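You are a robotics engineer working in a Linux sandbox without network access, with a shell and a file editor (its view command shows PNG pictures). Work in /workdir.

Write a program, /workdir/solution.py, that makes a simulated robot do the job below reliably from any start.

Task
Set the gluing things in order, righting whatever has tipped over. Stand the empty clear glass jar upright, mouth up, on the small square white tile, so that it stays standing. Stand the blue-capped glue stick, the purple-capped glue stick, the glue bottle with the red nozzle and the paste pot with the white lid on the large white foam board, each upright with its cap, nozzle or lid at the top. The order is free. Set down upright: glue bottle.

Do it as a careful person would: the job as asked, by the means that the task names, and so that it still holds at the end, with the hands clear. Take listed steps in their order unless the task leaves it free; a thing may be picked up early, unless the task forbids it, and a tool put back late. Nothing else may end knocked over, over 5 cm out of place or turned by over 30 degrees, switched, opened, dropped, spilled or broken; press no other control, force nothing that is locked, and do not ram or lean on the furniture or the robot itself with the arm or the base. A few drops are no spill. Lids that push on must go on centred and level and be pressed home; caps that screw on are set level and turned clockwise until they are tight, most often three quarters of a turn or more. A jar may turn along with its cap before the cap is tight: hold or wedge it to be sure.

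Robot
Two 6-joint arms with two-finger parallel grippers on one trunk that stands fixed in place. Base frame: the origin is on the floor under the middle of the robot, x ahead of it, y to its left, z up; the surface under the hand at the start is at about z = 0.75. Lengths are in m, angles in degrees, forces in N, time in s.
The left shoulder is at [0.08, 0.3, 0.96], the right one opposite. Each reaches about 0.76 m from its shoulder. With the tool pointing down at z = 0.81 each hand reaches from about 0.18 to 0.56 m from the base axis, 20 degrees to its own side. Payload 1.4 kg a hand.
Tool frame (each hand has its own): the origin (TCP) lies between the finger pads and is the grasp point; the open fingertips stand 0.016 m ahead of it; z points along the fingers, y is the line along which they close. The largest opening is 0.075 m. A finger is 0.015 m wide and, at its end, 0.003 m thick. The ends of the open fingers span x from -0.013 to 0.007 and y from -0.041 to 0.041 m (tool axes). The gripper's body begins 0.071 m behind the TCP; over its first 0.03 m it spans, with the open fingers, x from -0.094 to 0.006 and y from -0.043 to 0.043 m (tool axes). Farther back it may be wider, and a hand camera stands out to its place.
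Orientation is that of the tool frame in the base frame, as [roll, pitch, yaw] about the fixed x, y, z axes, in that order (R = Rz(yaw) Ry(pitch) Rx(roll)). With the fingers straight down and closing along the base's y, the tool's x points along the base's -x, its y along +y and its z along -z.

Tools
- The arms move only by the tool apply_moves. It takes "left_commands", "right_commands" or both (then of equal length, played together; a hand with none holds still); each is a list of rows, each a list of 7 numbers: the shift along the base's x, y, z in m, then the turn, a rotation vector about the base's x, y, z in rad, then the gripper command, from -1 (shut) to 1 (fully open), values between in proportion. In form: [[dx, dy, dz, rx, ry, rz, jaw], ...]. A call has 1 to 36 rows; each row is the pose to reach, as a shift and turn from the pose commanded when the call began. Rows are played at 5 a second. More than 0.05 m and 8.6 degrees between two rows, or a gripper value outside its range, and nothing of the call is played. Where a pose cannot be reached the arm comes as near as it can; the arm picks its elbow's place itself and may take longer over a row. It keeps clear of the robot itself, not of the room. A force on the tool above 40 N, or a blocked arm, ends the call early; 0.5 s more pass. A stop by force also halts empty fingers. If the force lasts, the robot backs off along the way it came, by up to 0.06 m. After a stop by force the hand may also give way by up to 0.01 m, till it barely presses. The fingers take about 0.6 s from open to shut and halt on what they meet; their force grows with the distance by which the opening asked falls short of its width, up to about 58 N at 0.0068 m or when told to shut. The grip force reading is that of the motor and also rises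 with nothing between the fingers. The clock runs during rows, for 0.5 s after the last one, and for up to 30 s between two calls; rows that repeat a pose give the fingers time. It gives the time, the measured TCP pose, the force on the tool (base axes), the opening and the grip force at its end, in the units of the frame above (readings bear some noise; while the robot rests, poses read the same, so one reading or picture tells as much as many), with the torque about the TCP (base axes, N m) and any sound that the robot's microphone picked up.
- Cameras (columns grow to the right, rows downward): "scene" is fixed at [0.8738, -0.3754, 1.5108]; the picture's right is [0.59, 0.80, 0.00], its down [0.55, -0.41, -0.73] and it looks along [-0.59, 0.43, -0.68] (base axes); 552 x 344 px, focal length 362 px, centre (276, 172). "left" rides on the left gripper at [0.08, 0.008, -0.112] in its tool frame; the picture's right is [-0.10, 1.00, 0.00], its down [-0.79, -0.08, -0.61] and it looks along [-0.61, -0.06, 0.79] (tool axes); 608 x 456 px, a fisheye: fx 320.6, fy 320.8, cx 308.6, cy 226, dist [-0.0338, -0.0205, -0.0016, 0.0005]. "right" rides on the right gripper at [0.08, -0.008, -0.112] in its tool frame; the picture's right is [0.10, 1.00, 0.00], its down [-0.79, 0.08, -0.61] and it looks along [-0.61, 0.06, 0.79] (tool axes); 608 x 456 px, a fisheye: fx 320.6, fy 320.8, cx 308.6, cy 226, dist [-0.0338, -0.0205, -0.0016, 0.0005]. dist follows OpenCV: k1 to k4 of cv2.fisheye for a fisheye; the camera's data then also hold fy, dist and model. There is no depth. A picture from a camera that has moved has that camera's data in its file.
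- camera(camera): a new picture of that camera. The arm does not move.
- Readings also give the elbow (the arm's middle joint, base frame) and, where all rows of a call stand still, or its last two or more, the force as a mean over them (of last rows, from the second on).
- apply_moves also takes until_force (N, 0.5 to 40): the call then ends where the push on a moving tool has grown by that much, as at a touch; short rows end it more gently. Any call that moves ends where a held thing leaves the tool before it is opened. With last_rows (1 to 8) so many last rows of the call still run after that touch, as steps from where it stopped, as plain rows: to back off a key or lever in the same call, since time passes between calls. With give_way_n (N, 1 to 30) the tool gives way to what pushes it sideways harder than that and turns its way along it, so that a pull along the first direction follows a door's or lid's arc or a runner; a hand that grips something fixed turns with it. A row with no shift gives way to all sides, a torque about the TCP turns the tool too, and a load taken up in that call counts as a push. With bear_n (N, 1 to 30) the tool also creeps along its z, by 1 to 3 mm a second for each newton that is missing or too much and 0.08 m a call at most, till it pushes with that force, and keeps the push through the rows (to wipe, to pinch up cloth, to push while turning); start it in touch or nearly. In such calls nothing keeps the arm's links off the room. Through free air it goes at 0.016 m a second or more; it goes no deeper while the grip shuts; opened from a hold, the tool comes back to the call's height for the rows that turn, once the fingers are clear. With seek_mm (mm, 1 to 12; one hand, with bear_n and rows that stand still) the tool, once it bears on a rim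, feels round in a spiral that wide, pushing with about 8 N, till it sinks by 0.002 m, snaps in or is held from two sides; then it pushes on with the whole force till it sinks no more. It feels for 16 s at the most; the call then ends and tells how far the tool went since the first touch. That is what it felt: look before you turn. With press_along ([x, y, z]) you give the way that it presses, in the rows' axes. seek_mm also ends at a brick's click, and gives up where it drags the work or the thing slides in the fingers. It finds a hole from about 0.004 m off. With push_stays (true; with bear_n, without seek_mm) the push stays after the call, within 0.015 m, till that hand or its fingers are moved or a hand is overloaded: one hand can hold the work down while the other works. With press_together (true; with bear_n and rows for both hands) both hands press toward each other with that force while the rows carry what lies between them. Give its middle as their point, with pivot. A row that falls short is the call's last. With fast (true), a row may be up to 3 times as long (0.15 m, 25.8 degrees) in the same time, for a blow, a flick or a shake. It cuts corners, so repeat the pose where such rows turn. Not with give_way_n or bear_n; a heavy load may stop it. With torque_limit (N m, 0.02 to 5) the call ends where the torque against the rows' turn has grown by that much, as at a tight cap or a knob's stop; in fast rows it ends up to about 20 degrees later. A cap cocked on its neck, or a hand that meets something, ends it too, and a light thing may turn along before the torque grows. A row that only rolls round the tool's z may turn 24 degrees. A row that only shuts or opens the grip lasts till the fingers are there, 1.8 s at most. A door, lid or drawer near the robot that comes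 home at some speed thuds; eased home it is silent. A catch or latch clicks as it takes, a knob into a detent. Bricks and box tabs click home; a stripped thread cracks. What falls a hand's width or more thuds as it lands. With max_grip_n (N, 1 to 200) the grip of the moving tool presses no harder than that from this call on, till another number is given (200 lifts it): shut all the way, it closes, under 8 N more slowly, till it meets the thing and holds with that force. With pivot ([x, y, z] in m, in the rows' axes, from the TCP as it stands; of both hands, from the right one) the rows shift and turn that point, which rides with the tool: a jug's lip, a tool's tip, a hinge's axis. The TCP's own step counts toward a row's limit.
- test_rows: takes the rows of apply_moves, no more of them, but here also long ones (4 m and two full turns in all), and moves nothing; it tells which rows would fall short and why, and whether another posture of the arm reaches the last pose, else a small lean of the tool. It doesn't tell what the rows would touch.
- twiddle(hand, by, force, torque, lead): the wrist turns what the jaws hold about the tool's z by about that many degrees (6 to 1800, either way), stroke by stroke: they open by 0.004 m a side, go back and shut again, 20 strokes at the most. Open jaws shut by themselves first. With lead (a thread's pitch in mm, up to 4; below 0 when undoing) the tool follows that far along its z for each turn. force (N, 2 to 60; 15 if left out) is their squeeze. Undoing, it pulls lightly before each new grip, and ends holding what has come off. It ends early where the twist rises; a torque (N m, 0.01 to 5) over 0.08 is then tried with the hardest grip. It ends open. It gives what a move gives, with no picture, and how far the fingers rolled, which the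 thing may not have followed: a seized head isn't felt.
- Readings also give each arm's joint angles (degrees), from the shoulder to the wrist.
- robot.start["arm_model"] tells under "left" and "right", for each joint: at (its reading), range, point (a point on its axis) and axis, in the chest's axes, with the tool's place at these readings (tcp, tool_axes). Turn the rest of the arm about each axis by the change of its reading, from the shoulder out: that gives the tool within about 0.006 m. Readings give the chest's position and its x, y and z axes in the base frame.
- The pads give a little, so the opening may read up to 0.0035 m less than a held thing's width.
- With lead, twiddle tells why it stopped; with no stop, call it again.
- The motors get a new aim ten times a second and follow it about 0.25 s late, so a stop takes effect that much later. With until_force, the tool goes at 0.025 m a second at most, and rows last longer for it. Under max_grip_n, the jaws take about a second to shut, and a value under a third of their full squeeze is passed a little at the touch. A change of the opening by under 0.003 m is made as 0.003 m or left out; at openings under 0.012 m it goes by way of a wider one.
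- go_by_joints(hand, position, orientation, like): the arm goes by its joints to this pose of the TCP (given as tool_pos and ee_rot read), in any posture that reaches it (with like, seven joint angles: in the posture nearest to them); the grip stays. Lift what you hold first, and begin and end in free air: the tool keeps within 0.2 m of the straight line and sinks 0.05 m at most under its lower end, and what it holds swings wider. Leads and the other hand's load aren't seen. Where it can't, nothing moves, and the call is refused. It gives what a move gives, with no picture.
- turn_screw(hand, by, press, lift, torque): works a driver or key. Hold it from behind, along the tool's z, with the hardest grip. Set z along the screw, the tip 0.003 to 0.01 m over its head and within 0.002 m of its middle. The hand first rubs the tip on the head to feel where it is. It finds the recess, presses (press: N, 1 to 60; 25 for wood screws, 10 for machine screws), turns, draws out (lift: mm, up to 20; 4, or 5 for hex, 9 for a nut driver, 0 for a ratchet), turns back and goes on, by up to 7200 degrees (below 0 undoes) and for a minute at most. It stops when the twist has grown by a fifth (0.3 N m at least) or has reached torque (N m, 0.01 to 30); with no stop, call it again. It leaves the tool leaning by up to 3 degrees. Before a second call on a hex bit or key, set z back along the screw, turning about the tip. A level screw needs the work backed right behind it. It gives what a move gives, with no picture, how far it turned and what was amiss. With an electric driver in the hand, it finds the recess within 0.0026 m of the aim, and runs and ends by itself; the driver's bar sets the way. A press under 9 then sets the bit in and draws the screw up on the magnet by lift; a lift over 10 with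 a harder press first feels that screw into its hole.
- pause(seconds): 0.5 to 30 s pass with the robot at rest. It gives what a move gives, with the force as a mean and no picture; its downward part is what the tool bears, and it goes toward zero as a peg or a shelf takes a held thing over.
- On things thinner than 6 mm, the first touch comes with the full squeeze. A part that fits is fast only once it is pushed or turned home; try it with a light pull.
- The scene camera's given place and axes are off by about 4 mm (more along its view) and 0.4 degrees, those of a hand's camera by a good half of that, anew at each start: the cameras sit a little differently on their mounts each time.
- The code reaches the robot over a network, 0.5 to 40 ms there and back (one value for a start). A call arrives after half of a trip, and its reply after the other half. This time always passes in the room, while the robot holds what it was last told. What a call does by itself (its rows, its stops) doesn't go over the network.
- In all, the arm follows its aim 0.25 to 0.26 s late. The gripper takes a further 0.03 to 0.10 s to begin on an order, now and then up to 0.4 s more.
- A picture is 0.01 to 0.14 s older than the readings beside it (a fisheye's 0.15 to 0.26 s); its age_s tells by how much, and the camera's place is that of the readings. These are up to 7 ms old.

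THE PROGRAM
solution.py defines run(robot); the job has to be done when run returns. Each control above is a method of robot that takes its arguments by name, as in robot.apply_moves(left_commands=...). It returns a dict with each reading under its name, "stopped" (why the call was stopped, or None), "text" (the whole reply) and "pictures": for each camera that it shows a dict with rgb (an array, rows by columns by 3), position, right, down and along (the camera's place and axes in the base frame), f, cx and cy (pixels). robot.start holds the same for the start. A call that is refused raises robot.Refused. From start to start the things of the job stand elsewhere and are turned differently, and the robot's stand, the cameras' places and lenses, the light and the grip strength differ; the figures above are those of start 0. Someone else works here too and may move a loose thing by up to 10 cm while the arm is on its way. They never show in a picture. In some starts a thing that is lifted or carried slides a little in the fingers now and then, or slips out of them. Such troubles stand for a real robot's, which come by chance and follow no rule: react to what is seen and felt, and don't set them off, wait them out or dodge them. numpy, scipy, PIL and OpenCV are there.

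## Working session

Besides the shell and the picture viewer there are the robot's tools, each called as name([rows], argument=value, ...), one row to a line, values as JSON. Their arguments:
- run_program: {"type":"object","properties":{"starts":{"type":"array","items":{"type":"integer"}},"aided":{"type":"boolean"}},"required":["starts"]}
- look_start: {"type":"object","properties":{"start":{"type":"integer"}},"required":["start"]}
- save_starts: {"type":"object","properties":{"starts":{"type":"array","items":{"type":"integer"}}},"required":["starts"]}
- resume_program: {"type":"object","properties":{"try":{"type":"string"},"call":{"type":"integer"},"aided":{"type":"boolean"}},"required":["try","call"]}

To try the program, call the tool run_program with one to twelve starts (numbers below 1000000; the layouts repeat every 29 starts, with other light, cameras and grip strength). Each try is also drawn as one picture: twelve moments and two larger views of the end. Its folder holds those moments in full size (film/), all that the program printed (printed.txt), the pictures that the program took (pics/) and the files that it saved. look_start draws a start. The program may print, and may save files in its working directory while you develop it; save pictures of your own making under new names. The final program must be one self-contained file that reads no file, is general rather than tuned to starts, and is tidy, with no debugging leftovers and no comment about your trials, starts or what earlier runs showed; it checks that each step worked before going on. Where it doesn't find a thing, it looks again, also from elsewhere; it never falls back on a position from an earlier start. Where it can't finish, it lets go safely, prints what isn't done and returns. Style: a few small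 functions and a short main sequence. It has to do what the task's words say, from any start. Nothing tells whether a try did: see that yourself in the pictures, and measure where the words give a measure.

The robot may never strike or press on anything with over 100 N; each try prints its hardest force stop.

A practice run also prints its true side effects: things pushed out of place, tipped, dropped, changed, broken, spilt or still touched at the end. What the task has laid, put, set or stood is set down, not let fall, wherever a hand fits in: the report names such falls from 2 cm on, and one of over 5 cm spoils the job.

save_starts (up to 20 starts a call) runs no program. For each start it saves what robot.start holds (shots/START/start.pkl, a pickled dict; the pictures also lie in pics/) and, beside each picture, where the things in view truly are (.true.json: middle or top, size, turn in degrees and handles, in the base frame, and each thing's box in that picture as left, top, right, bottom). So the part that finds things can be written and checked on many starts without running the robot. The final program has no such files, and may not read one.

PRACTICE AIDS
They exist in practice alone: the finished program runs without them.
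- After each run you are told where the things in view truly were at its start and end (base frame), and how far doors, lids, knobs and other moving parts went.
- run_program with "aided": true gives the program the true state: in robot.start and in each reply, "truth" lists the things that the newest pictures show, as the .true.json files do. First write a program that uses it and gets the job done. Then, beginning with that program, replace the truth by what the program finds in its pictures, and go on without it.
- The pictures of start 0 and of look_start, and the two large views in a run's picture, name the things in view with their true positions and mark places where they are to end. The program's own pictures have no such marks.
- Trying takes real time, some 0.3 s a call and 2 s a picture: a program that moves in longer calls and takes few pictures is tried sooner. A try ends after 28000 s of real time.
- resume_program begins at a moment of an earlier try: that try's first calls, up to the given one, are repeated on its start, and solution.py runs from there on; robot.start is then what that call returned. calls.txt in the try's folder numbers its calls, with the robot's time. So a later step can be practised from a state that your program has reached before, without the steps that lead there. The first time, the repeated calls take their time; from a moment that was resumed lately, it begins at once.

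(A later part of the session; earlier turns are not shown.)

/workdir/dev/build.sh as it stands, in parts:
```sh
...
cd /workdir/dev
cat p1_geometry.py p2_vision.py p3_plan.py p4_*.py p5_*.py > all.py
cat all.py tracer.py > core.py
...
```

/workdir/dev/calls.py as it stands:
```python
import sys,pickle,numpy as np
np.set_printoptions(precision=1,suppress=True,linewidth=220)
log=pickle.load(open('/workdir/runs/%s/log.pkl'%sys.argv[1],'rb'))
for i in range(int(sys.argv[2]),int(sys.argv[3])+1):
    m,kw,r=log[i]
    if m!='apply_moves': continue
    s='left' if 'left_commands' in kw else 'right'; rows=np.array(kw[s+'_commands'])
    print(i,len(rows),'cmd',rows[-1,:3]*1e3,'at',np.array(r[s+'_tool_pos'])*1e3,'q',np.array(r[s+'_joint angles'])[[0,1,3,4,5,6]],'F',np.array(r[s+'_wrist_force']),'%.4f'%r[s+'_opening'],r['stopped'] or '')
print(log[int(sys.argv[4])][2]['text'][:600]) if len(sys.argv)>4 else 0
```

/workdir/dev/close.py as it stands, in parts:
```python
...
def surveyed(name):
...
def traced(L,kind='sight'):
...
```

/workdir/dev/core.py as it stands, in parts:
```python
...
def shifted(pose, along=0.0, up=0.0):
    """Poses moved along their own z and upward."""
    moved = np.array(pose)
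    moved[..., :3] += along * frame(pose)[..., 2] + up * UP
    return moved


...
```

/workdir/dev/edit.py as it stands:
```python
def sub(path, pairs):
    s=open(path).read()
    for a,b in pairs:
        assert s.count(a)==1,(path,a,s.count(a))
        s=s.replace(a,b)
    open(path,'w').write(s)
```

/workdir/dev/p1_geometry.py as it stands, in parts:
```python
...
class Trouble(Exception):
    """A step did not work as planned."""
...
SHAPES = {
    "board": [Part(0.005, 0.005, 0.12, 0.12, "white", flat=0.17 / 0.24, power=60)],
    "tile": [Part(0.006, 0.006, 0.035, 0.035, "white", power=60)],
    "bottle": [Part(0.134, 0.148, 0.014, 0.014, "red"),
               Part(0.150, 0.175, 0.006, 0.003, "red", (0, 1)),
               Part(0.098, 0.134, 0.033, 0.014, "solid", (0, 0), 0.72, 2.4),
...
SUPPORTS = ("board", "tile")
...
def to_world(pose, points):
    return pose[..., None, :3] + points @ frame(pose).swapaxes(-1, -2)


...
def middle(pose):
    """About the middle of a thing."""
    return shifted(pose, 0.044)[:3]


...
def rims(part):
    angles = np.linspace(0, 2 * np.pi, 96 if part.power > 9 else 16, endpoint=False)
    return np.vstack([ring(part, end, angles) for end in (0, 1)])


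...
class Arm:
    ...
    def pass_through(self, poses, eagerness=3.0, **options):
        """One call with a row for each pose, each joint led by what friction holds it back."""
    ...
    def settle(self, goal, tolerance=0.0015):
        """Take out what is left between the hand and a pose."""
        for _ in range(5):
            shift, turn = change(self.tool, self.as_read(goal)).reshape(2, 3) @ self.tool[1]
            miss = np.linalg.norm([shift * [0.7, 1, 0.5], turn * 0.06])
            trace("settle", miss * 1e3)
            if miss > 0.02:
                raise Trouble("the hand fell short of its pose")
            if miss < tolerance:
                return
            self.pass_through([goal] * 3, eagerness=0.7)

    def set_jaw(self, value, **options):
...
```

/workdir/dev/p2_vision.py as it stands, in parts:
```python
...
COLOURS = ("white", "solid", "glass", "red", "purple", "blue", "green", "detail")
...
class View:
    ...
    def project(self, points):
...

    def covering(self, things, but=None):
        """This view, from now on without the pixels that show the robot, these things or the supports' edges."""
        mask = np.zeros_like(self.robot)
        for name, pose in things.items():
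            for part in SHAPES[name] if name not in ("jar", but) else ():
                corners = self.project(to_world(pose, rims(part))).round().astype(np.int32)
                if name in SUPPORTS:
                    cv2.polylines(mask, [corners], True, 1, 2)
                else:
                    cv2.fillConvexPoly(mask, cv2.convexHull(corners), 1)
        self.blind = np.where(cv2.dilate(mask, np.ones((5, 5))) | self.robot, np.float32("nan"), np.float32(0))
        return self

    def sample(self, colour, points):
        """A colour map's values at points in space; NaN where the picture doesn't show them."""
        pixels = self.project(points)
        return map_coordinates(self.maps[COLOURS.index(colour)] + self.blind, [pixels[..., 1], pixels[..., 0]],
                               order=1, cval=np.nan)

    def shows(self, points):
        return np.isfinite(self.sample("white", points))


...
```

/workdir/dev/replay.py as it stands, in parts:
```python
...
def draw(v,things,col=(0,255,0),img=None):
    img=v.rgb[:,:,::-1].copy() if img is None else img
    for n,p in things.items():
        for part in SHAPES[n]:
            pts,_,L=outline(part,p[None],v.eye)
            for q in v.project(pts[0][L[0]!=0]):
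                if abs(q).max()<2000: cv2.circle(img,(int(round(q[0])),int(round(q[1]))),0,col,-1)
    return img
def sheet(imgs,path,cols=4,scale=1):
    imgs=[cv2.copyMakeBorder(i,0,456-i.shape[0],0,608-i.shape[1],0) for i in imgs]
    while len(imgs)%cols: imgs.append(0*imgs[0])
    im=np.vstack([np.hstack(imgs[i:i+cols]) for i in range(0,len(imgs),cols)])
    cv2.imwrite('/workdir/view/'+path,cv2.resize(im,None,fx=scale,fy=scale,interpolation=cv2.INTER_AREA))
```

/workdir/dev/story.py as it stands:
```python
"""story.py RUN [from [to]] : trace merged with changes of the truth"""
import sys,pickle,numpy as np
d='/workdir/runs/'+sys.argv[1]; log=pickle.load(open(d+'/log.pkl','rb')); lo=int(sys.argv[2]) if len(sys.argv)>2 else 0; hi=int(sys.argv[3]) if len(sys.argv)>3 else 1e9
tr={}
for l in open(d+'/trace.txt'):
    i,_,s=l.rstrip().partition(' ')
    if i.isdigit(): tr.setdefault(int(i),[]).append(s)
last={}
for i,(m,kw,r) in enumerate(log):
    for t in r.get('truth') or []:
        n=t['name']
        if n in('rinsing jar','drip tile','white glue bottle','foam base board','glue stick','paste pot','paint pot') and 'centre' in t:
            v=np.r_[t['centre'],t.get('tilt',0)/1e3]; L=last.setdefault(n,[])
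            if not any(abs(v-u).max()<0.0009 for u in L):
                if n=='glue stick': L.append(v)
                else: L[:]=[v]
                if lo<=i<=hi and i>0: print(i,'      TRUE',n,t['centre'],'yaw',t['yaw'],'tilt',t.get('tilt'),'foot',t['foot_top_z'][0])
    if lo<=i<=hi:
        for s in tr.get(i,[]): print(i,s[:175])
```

```bash
cd /workdir/dev; python story.py 012_start10 214 247 | grep -v 'settle\|lower' | cut -c1-160; python story.py 012_start10 346 361 | grep -v 'settle\|search\|lower';  python story.py 012_start6 183 189 | grep -v 'settle\|search\|lower'; python - <<'E'
import sys; sys.path.insert(0,'/workdir/dev')
from close import *
L,b,views=surveyed('012_start10'); print([(v.i,v.arm and v.arm.side) for v in views if 231<v.i<=246])
T={n:P[0] for i,n,P in traced(L,'held') if i<200}
for n in T: T[n]=shifted(T[n],up=-0.04)
sheet([draw(v,T) for v in views if 231<v.i<=246],'c.png',3,1)
E
```

```text
216 sight jar (0.5037 0.3440 0.7830 h0.8 t90.0 l-0) (0.5040 0.3450 0.7798 h0.2 t90.0 l-0) 0.4735
216 mouth 0.3897
217       TRUE rinsing jar [0.541, 0.351, 0.783] yaw -89.0 tilt 91 foot 0.749
217 grip jar 0.0658
218       TRUE rinsing jar [0.541, 0.351, 0.782] yaw -89.0 tilt 91 foot 0.749
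220       TRUE rinsing jar [0.547, 0.353, 0.782] yaw -87.0 tilt 91 foot 0.749
220 STOP stopped in row 6 (left hand): the held thing left the tool; the commanded pose is now the measured one
221       TRUE rinsing jar [0.547, 0.353, 0.783] yaw -87.0 tilt 91 foot 0.749
222       TRUE rinsing jar [0.547, 0.349, 0.783] yaw -87.0 tilt 90 foot 0.746
227       TRUE rinsing jar [0.547, 0.353, 0.782] yaw -87.0 tilt 91 foot 0.749
229       TRUE rinsing jar [0.548, 0.353, 0.783] yaw -87.0 tilt 92 foot 0.749
230       TRUE rinsing jar [0.542, 0.344, 0.782] yaw -90.0 tilt 90 foot 0.736
230 STOP stopped in row 1 (left hand): the force on the tool passed its limit at 40 N (the readings are from after the stop); the commanded pose is now the meas
231       TRUE rinsing jar [0.542, 0.344, 0.783] yaw -90.0 tilt 90 foot 0.737
231 TROUBLE stopped in row 6 (left hand): the held thing left the tool; the commanded pose is now the measured one
246 search board True 0 (0.3904 -0.0691 0.7500 h-0.0 t0.0 l-0) [1.08 0.67 0.93 0.93 0.67]
246 search bottle True 0 (0.3844 -0.0104 0.7550 h65.2 t-0.0 l-0) [0.65 0.38 0.44 0.33 0.22 0.4  0.27 0.41 0.31]
246 search blue stick True 0 (0.4255 -0.1357 0.7550 h75.1 t0.0 l0) [0.54 0.39 0.39 0.4  0.03 0.31 0.38 0.38 0.26]
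246 search purple stick True 0 (0.4205 -0.0765 0.7550 h90.0 t0.0 l-0) [0.25 0.04 0.03 0.01 0.01 0.09 0.1  0.02 0.06]
246 search purple stick False 4 (0.8493 0.1143 0.7600 h162.1 t90.0 l0) [ 0.07  0.11  0.02 -0.    0.27  0.24  0.16  0.11]
346 sight jar (0.4088 0.4093 0.7830 h104.9 t90.0 l-0) (0.4086 0.4094 0.7815 h104.6 t90.0 l-0) 0.8437
347       TRUE rinsing jar [0.392, 0.454, 0.783] yaw 15.0 tilt 90 foot 0.736
347 grip jar 0.0647
350       TRUE rinsing jar [0.401, 0.414, 0.794] yaw 60.0 tilt 0 foot 0.75
350 STOP stopped in row 5 (left hand): the held thing left the tool; the commanded pose is now the measured one
351       TRUE rinsing jar [0.401, 0.413, 0.794] yaw 61.0 tilt 0 foot 0.75
360 TROUBLE stopped in row 5 (left hand): the held thing left the tool; the commanded pose is now the measured one
183       TRUE white glue bottle [0.466, 0.009, 0.838] yaw -53.0 tilt 0 foot 0.75
183 grip bottle 0.0285
186       TRUE white glue bottle [0.454, -0.001, 0.837] yaw -52.0 tilt 0 foot 0.75
186 STOP stopped in row 5 (right hand): the held thing left the tool; the commanded pose is now the measured one
188 TROUBLE stopped in row 5 (right hand): the held thing left the tool; the commanded pose is now the measured one
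[(234, None), (237, 'left'), (241, 'left'), (245, 'left')]
```

View /workdir/view/c.png

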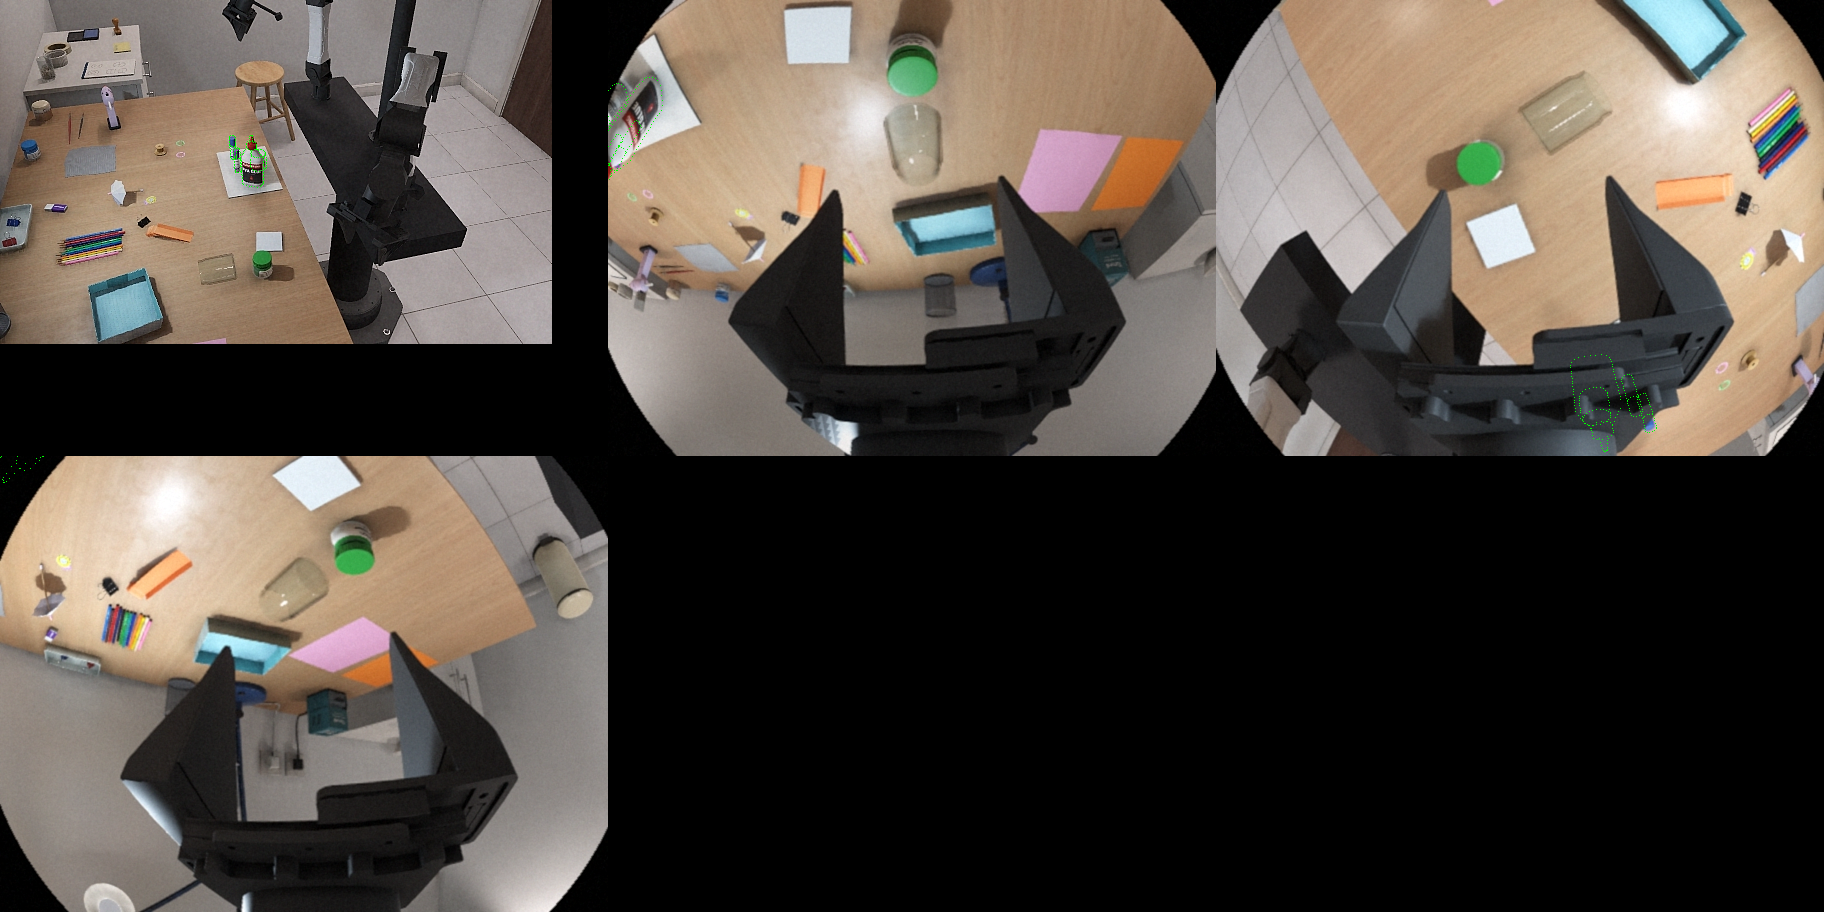

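```bash
cd /workdir/dev; python story.py 012_start5 83 100 | grep -v 'settle\|lower' | cut -c1-160;  python story.py 012_start5 186 225 | grep -v 'settle\|lower\|search [bt]\|paint' | cut -c1-160; python story.py 012_start5 237 322 | grep -v 'settle\|lower\|search [btj]\|paint\|past' | cut -c1-160; python story.py 012_start7 119 131 | grep -v 'settle\|lower' | cut -c1-160; python - <<'E'
import sys; sys.path.insert(0,'/workdir/dev')
from close import *
im=[]
for run,ids in (('012_start5',(97,222,274)),('012_start7',(126,129)),('012_start10',(404,))):
    L,b,views=surveyed(run)
    for i,n,P in traced(L):
        if i in ids:
            v=[v for v in views if v.i<=i and v.arm][-1]; img=draw(v,{n:P[1]}); cv2.putText(img,run[4:]+' '+str(i),(60,30),0,1,(0,255,255),2); im.append(img)
sheet(im,'c.png',3,1)
E
```

```text
83 sight blue stick (0.2689 -0.1705 0.7550 h-45.0 t0.0 l0) (0.2678 -0.1679 0.7553 h-45.0 t0.0 l-0) 0.7731
83 plan purple stick right 2.122 (0.4533 -0.1765 0.7930 h60.0 t155.0 l0) (0.3182 -0.1209 0.7980 h45.0 t155.0 l0)
86 search purple stick True 0 (0.4530 -0.1803 0.7500 h-16.0 t-0.0 l-0) [ 0.89  0.73  0.08 -0.    0.03  0.56  0.44  0.36  0.44]
88 sight purple stick (0.4533 -0.1765 0.7500 h60.0 t0.0 l0) (0.4534 -0.1799 0.7496 h60.0 t-0.0 l-0) 0.7301
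93 sight purple stick (0.4534 -0.1799 0.7500 h60.0 t-0.0 l-0) (0.4531 -0.1800 0.7503 h60.0 t-0.0 l0) 0.4063
97 sight purple stick (0.4531 -0.1800 0.7500 h60.0 t-0.0 l0) (0.4533 -0.1796 0.7503 h60.0 t-0.0 l0) 0.0228
99 TROUBLE the purple stick is not where it was expected
186 sight bottle (0.3499 -0.0421 0.7550 h-75.0 t0.0 l0) (0.3527 -0.0596 0.7583 h-75.0 t0.0 l-0) 0.5559
186 plan jar left 18.95 (0.6914 0.1132 0.7864 h-43.3 t135.0 l15) (0.4839 0.0527 0.7865 h-75.0 t135.0 l0)
189 search jar True 0 (0.6859 0.1210 0.7830 h316.8 t90.0 l0) [ 0.78  0.29  0.11  0.2   0.15  0.26  0.21  0.04 -0.09]
191 sight jar (0.6801 0.1251 0.7830 h-43.3 t90.0 l15) (0.6877 0.1192 0.7812 h-43.3 t90.0 l15) 0.5893
194 sight jar (0.6877 0.1192 0.7830 h-43.3 t90.0 l15) (0.6881 0.1187 0.7814 h-43.5 t90.0 l15) 0.04237
196 TROUBLE the jar is not where it was expected
217 search purple stick True 0 (0.4580 -0.1786 0.7500 h-1.9 t-0.0 l-0) [0.95 0.81 0.25 0.83 0.12 0.3  0.38 0.23 0.23]
217 search paste pot True 5 (0.2768 -0.1206 0.7810 h136.0 t90.0 l0) [0.25 0.18 0.18 0.14 0.1  0.34 0.2  0.34 0.22]
217 search paste pot False 0 (0.5767 -0.3876 0.7500 h10.6 t0.0 l-0) [0.53 0.29 0.1  0.07 0.31 0.28 0.23 0.34]
217 search jar True 0 (0.6799 0.1224 0.7830 h316.1 t90.0 l0) [0.77 0.27 0.18 0.18 0.03 0.62 0.46 0.56 0.41]
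217 mouth 1.169
217 plan paste pot right 5.238 (0.5767 -0.3876 0.7780 h30.0 t155.0 l0) (0.2470 -0.0931 0.7830 h105.0 t155.0 l0)
220 search paste pot True 0 (0.5765 -0.3854 0.7500 h21.1 t0.0 l-0) [0.39 0.33 0.11 0.24 0.21 0.2  0.15 0.34 0.19]
222 sight paste pot (0.5767 -0.3876 0.7500 h30.0 t0.0 l0) (0.5823 -0.3805 0.7507 h30.0 t0.0 l-0) 0.2169
224 TROUBLE the paste pot is not where it was expected
237 search purple stick True 0 (0.4573 -0.1754 0.7500 h8.5 t-0.0 l-0) [0.89 0.73 0.47 0.69 0.15 0.29 0.24 0.26 0.15]
237 mouth 0.07986
237 plan purple stick right 3.245 (0.4573 -0.1754 0.7930 h60.0 t145.0 l0) (0.3230 -0.1200 0.7980 h60.0 t145.0 l0)
240 search purple stick True 0 (0.4571 -0.1708 0.7500 h14.4 t-0.0 l-0) [ 0.98  0.82  0.28  0.42 -0.01  0.38  0.38  0.29  0.29]
242 sight purple stick (0.4573 -0.1754 0.7500 h60.0 t0.0 l0) (0.4555 -0.1739 0.7516 h60.0 t-0.0 l-0) 0.8033
246 sight purple stick (0.4555 -0.1739 0.7500 h60.0 t-0.0 l-0) (0.4574 -0.1703 0.7488 h60.0 t-0.0 l-0) 0.8168
249 sight purple stick (0.4574 -0.1703 0.7500 h60.0 t-0.0 l-0) (0.4569 -0.1710 0.7494 h60.0 t-0.0 l-0) 0.5579
250       TRUE glue stick [0.464, -0.179, 0.791] yaw -135.0 tilt 0 foot 0.762
250 grip purple stick 0.0188
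253       TRUE glue stick [0.459, -0.18, 0.825] yaw -135.0 tilt 1 foot 0.796
254       TRUE glue stick [0.462, -0.179, 0.831] yaw -135.0 tilt 0 foot 0.802
256 slide purple stick 0 0.8818 0.7818 0.2557
256 held purple stick (0.4595 -0.1741 0.7900 h59.8 t0.2 l-0) 18.8
257       TRUE glue stick [0.328, -0.128, 0.839] yaw -135.0 tilt 0 foot 0.81
258       TRUE glue stick [0.327, -0.127, 0.837] yaw -135.0 tilt 1 foot 0.808
260 slide purple stick 0 0.7891 0.6891 0.1913
260 held purple stick (0.3237 -0.1193 0.7964 h60.0 t-0.6 l-0) 18.8
260 sight board (0.3018 -0.0918 0.7500 h135.1 t-0.0 l0) (0.3023 -0.0834 0.7509 h135.1 t-0.0 l0) 0.545
261       TRUE glue stick [0.325, -0.12, 0.833] yaw -136.0 tilt 0 foot 0.804
262       TRUE glue stick [0.328, -0.118, 0.837] yaw -135.0 tilt 0 foot 0.807
263       TRUE glue stick [0.328, -0.117, 0.837] yaw -135.0 tilt 0 foot 0.808
264       TRUE glue stick [0.327, -0.117, 0.836] yaw -135.0 tilt 0 foot 0.807
265       TRUE glue stick [0.328, -0.118, 0.807] yaw -135.0 tilt 0 foot 0.778
266       TRUE glue stick [0.326, -0.119, 0.805] yaw -135.0 tilt 0 foot 0.776
267       TRUE glue stick [0.324, -0.12, 0.8] yaw -135.0 tilt 0 foot 0.771
268       TRUE glue stick [0.326, -0.119, 0.796] yaw -135.0 tilt 0 foot 0.767
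269       TRUE white glue bottle [0.351, -0.051, 0.842] yaw 11.0 tilt 0 foot 0.755
269       TRUE glue stick [0.329, -0.116, 0.796] yaw -135.0 tilt 1 foot 0.767
270       TRUE glue stick [0.33, -0.116, 0.796] yaw -135.0 tilt 0 foot 0.767
271       TRUE white glue bottle [0.351, -0.052, 0.842] yaw 11.0 tilt 0 foot 0.755
274 sight purple stick (0.3230 -0.1200 0.7550 h60.0 t0.0 l0) (0.3254 -0.1116 0.7554 h60.0 t0.0 l-0) 0.1375
274 TROUBLE the purple stick is not where it was expected
301 search purple stick True 0 (0.3264 -0.1142 0.7550 h53.3 t0.0 l0) [ 0.92  0.76  0.06  0.07 -0.1   0.32  0.26  0.22  0.23]
301 mouth 0.3013
321 search purple stick True 0 (0.3256 -0.1148 0.7550 h53.6 t0.0 l0) [0.31 0.14 0.1  0.16 0.14 0.12 0.16 0.17 0.12]
321 search purple stick False 6 (0.7297 -0.5764 0.7600 h120.7 t90.0 l-0) [0.19 0.14 0.11 0.07 0.43 0.33 0.5  0.35]
321 mouth 0.06926
321 plan jar left 17.73 (0.7036 0.0983 0.7880 h-43.4 t140.0 l35) (0.4887 -0.0250 0.7891 h-75.0 t140.0 l0)
119 sight purple stick (0.3777 -0.1306 0.7550 h90.0 t0.0 l0) (0.3786 -0.1331 0.7562 h90.0 t-0.0 l-0) 0.6591
119 plan paste pot left 4.364 (0.3488 0.0745 0.7780 h-15.0 t150.0 l0) (0.3078 -0.1370 0.7830 h-30.0 t150.0 l0)
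124 search paste pot True 0 (0.3522 0.0686 0.7500 h2.5 t0.0 l-0) [0.47 0.27 0.19 0.12 0.36 0.24 0.39 0.15 0.08]
126 sight paste pot (0.3488 0.0745 0.7500 h-15.0 t0.0 l0) (0.3524 0.0687 0.7500 h-15.0 t-0.0 l-0) 0.3234
129 sight paste pot (0.3524 0.0687 0.7500 h-15.0 t-0.0 l-0) (0.3532 0.0692 0.7495 h-15.0 t-0.0 l0) 0.1419
131 TROUBLE the paste pot is not where it was expected
```

View /workdir/view/c.png

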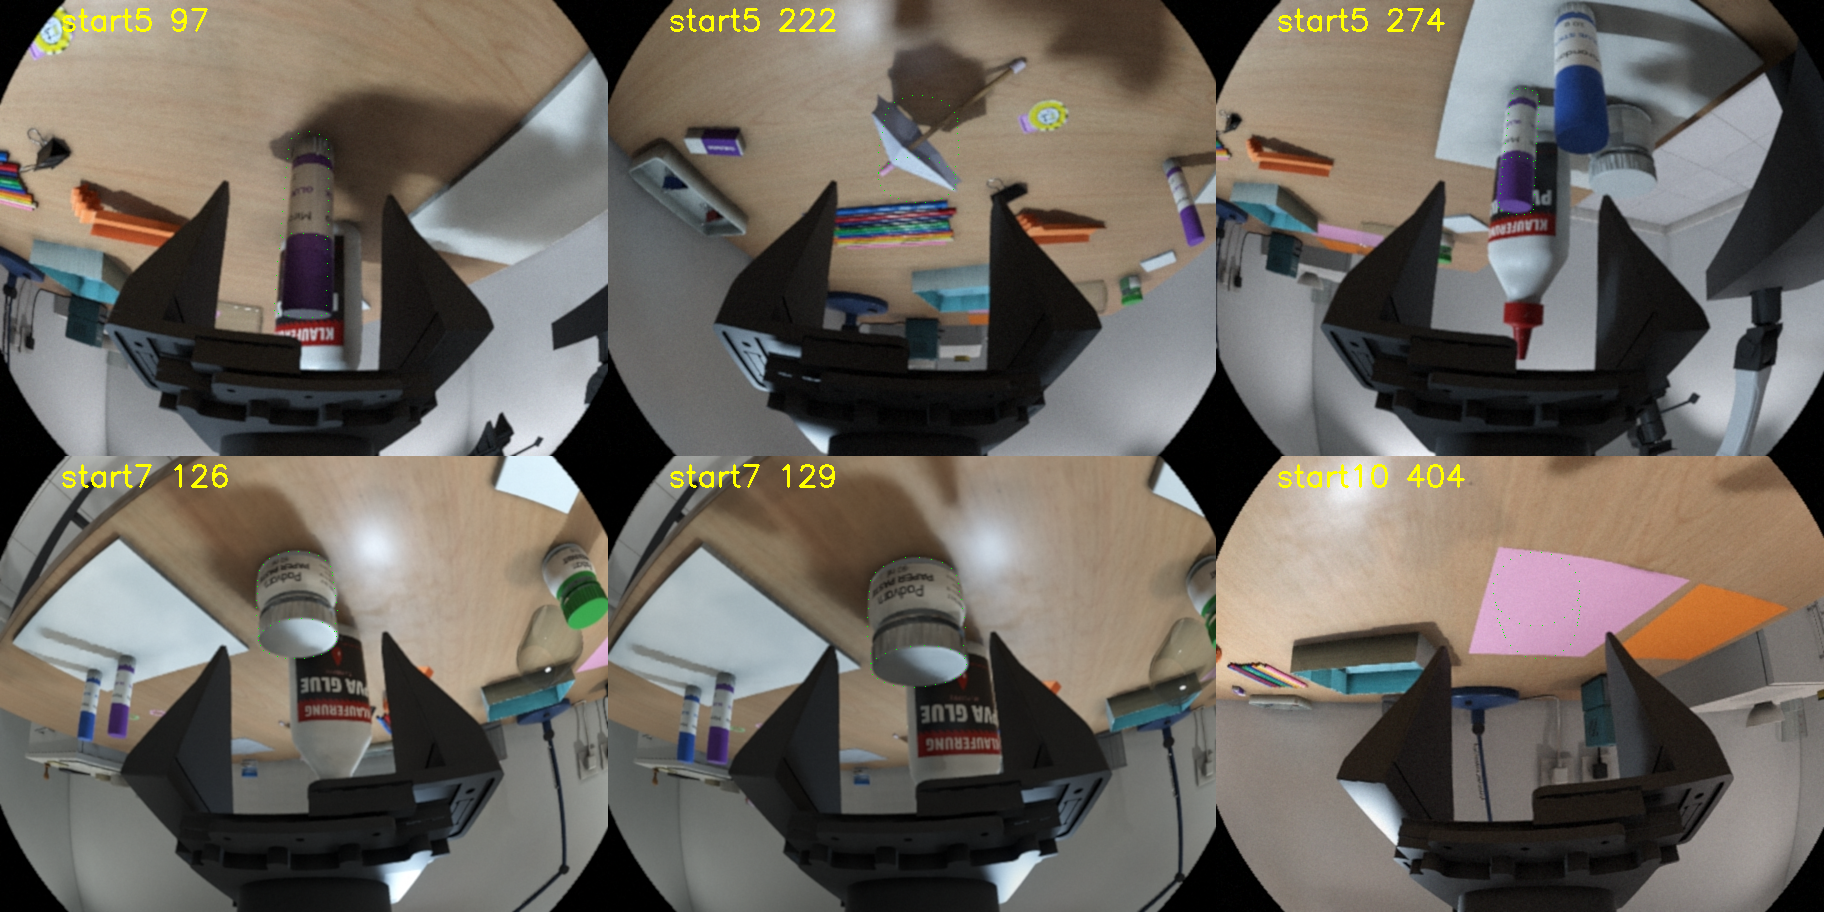

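```bash
cd /workdir/dev; python story.py 012_start5 321 356 | grep -v 'search\|lower' | cut -c1-150 | head -44; python calls.py 012_start5 343 349; echo; python story.py 012_start5 433 447 | grep -v 'search\|lower\|settle' | cut -c1-150; python story.py 012_start0 243 257 | grep -v 'search\|lower\|settle' | cut -c1-150; python calls.py 012_start0 253 255; python story.py 012_start10 500 520 | grep -v 'search\|settle' | cut -c1-150
```

```text
321 mouth 0.06926
321 plan jar left 17.73 (0.7036 0.0983 0.7880 h-43.4 t140.0 l35) (0.4887 -0.0250 0.7891 h-75.0 t140.0 l0)
327 sight jar (0.6807 0.1248 0.7830 h-43.4 t90.0 l35) (0.6851 0.1198 0.7830 h-43.6 t90.0 l35) 0.4742
328 settle 1.41
330 sight jar (0.6851 0.1198 0.7830 h-43.6 t90.0 l35) (0.6911 0.1172 0.7790 h-43.2 t90.0 l35) 0.4894
331 settle 3.479
332 settle 3.812
333 settle 3.71
334 settle 3.285
335 settle 3.152
338 sight jar (0.6911 0.1172 0.7830 h-43.2 t90.0 l35) (0.6867 0.1206 0.7829 h-43.4 t90.0 l35) 0.3328
338 settle 4.26
339 settle 2.936
340 settle 1.556
341 settle 1.77
342 settle 1.808
344       TRUE rinsing jar [0.715, 0.093, 0.782] yaw -134.0 tilt 91 foot 0.749
344 grip jar 0.0648
347       TRUE rinsing jar [0.7, 0.1, 0.786] yaw -134.0 tilt 96 foot 0.748
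347 settle 30.17
348       TRUE rinsing jar [0.71, 0.099, 0.831] yaw -133.0 tilt 90 foot 0.797
348 settle 8.081
349       TRUE rinsing jar [0.708, 0.1, 0.82] yaw -133.0 tilt 91 foot 0.786
349 settle 1.376
349 settle 0.001333
350       TRUE rinsing jar [0.707, 0.101, 0.788] yaw -133.0 tilt 91 foot 0.754
351       TRUE rinsing jar [0.707, 0.102, 0.783] yaw -133.0 tilt 92 foot 0.749
352       TRUE rinsing jar [0.709, 0.1, 0.783] yaw -133.0 tilt 91 foot 0.749
353       TRUE rinsing jar [0.71, 0.1, 0.783] yaw -133.0 tilt 91 foot 0.749
354       TRUE rinsing jar [0.71, 0.1, 0.782] yaw -133.0 tilt 91 foot 0.749
355 TROUBLE the hand fell short of its pose
343 3 cmd [ 2.  -0.3 -1.4] at [711.7  86.3 798.6] q [ 23.   75.   43.    9.7 100.2 -42.2] F [-4.6  1.   2.1] 0.0748 
344 5 cmd [0. 0. 0.] at [712.   87.5 798.8] q [ 23.   74.9  43.1   9.7 100.3 -42.2] F [-7.2  2.3  1.5] 0.0648 
347 5 cmd [ 0.7 -0.3 49.5] at [698.7  95.2 805.4] q [ 22.8  73.   42.2  17.6 100.2 -42.2] F [16.4 -8.1 -5.5] 0.0648 
348 7 cmd [ 4.   0.6 20.5] at [706.7  94.2 847.7] q [ 22.7  67.4  47.1  13.  100.6 -41.7] F [-15.5   7.2  -1.3] 0.0648 
349 3 cmd [-1.7 -3.6 -9.5] at [704.6  93.2 837.7] q [ 22.9  68.3  47.2  12.6 101.  -41.7] F [-3.5  1.5  0.2] 0.0648 

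433 mouth 0.1037
433 plan jar left 16.79 (0.6980 0.1059 0.7873 h-42.5 t135.4 l25) (0.4885 -0.0545 0.7887 h-75.0 t135.0 l0)
434       TRUE paint pot [0.636, 0.17, 0.775] yaw -135.0 tilt 0 foot 0.75
439 sight jar (0.6742 0.1308 0.7824 h-42.5 t90.4 l25) (0.6845 0.1207 0.7811 h-42.8 t90.4 l25) 0.4627
444 sight jar (0.6845 0.1207 0.7824 h-42.8 t90.4 l25) (0.6853 0.1212 0.7812 h-42.3 t90.4 l25) 0.3163
445 STOP stopped in row 3 (left hand): the force on the tool changed by as much as was asked; the commanded pose now lies on the row's line, as far al
447 TROUBLE stopped in row 3 (left hand): the force on the tool changed by as much as was asked; the commanded pose now lies on the row's line, as far
243 sight jar (0.4796 0.0986 0.7830 h-75.0 t90.0 l0) (0.4846 0.0946 0.7819 h-74.7 t90.0 l-0) 0.8098
243 plan jar right 5.283 (0.4978 0.0463 0.7830 h-74.7 t210.0 l0) (0.3419 0.1806 0.8060 h90.0 t120.0 l0)
251 sight jar (0.4846 0.0946 0.7830 h-74.7 t90.0 l0) (0.4840 0.0957 0.7821 h-75.1 t90.0 l0) 0.6533
254 sight jar (0.4840 0.0957 0.7830 h-75.1 t90.0 l0) (0.4840 0.0958 0.7814 h-75.1 t90.0 l0) 0.5962
255 STOP stopped in row 7 (right hand): the force on the tool changed by as much as was asked; the commanded pose now lies on the row's line, as far a
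257 TROUBLE stopped in row 7 (right hand): the force on the tool changed by as much as was asked; the commanded pose now lies on the row's line, as fa
255 7 cmd [ -2.5  18.9 -31.4] at [494.1  41.5 779.1] q [ 25.8  72.1  46.6  56.7  60.9 101.3] F [ 6.9  3.1 -1. ] 0.0750 stopped in row 7 (right hand): the force on the tool changed by as much as was asked; the commanded pose now lies on the row's line, as far along as the tool got
500 sight jar (0.4028 0.4138 0.7500 h90.0 t0.0 l0) (0.4027 0.4134 0.7503 h90.0 t0.0 l0) 0.5733
501 grip jar 0.0649
504       TRUE rinsing jar [0.393, 0.41, 0.804] yaw 62.0 tilt 2 foot 0.759
505       TRUE rinsing jar [0.4, 0.413, 0.812] yaw 62.0 tilt 1 foot 0.768
507 slide jar 22 0.3152 0.2151 0.3152
507 held jar (0.4037 0.4130 0.7681 h89.7 t0.0 l-1) 64.2
508       TRUE rinsing jar [0.401, 0.413, 0.833] yaw 62.0 tilt 1 foot 0.788
510 slide jar 0 0.9723 0.8723 0.5684
510 held jar (0.4047 0.4132 0.7887 h89.7 t0.0 l-1) 64.2
511       TRUE rinsing jar [0.39, 0.257, 0.844] yaw 33.0 tilt 2 foot 0.799
512       TRUE rinsing jar [0.392, 0.254, 0.843] yaw 32.0 tilt 1 foot 0.798
513       TRUE rinsing jar [0.391, 0.254, 0.841] yaw 32.0 tilt 2 foot 0.796
515 slide jar 0 0.7694 0.6694 0.4221
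515 held jar (0.3938 0.2536 0.7960 h60.0 t0.0 l-0) 64.2
515 sight tile (0.3933 0.2538 0.7500 h77.3 t-0.0 l0) (0.3895 0.2545 0.7491 h77.5 t-0.0 l0) 0.9489
516       TRUE rinsing jar [0.386, 0.256, 0.838] yaw 32.0 tilt 2 foot 0.792
517       TRUE rinsing jar [0.387, 0.255, 0.841] yaw 32.0 tilt 2 foot 0.796
518       TRUE rinsing jar [0.382, 0.256, 0.81] yaw 32.0 tilt 2 foot 0.764
519       TRUE rinsing jar [0.388, 0.255, 0.808] yaw 32.0 tilt 2 foot 0.763
519 lower [1.24 0.48 7.25]
520       TRUE rinsing jar [0.386, 0.255, 0.804] yaw 32.0 tilt 2 foot 0.759
520 lower [-0.26 -0.35  3.7 ]
```

```bash
cd /workdir/dev; python - <<'E'
import sys; sys.path.insert(0,'/workdir/dev')
from close import *
im=[]
for run,ids in (('012_start5',(191,194,338,444)),('012_start0',(254,251)),):
    L,b,views=surveyed(run)
    for i,n,P in traced(L):
        if i in ids:
            v=[v for v in views if v.i<=i and v.arm][-1]; img=draw(v,{n:P[1]}); cv2.putText(img,run[4:]+' '+str(i),(60,30),0,1,(0,255,255),2); im.append(img)
sheet(im,'c.png',3,0.9)
E
```

```text
(no output)
```

View /workdir/view/c.png

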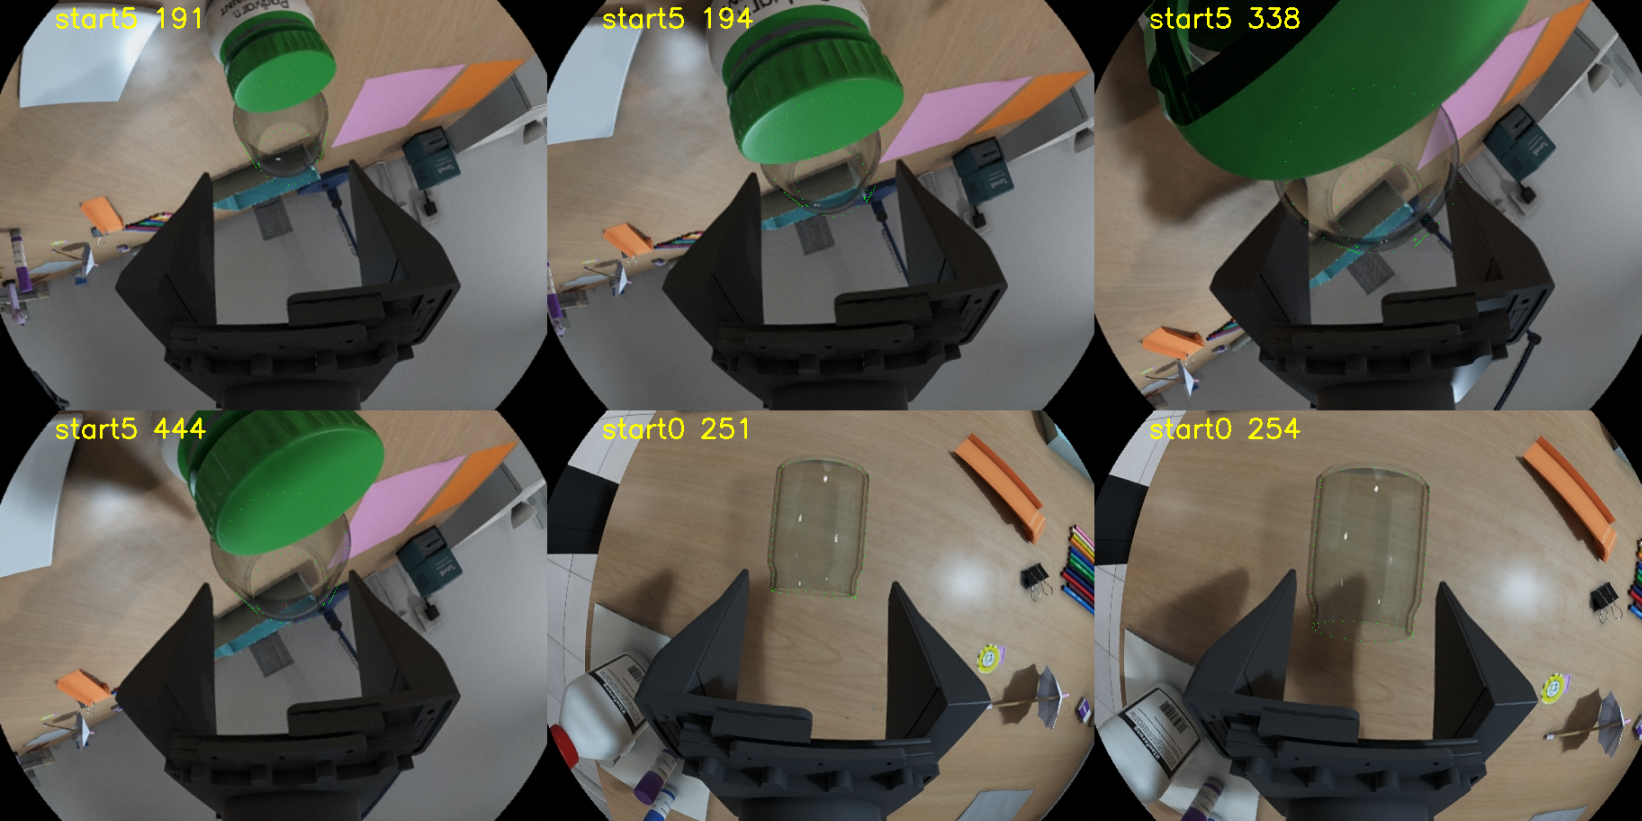

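```bash
cd /workdir/dev; cat > /tmp/e.py <<'E'
import sys; sys.path.insert(0,'/workdir/dev')
from edit import sub
sub('p1_geometry.py',[
('''            if miss > 0.02:
                raise Trouble("the hand fell short of its pose")
            if miss < tolerance:
                return
            self.pass_through([goal] * 3, eagerness=0.7)
''','''            if not tolerance < miss < (0.04 if self.holding else 0.02):
                break
            self.pass_through([goal] * 3, eagerness=0.7)
        if miss > 0.01:
            raise Trouble("the hand fell short of its pose")
'''),
])
s=open('p2_vision.py').read()
a=s.index('    def covering('); b=s.index('    def shows(')
s=s[:a]+'''    def covering(self, things, but=None):
        """This view, from now on without the pixels that show the robot, the supports' edges or these things.

        Where the thing left out stands before another, its own colours still count.
        """
        masks = np.zeros((2,) + self.robot.shape, np.uint8)
        for name in sorted(things, key=lambda name: (name in SUPPORTS, -np.linalg.norm(middle(things[name]) - self.eye))):
            for part in SHAPES[name] if name != "jar" else ():
                hull = cv2.convexHull(self.project(to_world(things[name], rims(part))).round().astype(np.int32))
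                for mask in masks if name != but else masks[:name not in SUPPORTS]:
                    cv2.polylines(mask, [hull], True, int(name != but), 16 if name == but else 6)
                    if name not in SUPPORTS:
                        cv2.fillConvexPoly(mask, hull, int(name != but))
        self.blind = np.where(masks | self.robot, np.float32("nan"), np.float32(0))
        return self

    def sample(self, colour, points):
        """A colour map's values at points in space; NaN where the picture doesn't show them."""
        pixels, values = self.project(points), self.maps[COLOURS.index(colour)] + self.blind[int(colour in ("solid", "glass"))]
        return map_coordinates(values, [pixels[..., 1], pixels[..., 0]], order=1, cval=np.nan)

'''+s[b:]
open('p2_vision.py','w').write(s)
E
python /tmp/e.py; grep -n "shows(" p*.py
```

```text
p2_vision.py:113:    def shows(self, points):
p4_find.py:13:            contrast, lengths = ((inside - outside) / 0.3).clip(-1, 1), lengths / pixel * view.shows(points)
p5_job.py:169:        if not plan.final or view.covering(self.things, but=support).shows(to_world(pose, skin(support))).mean() < 0.15:
```

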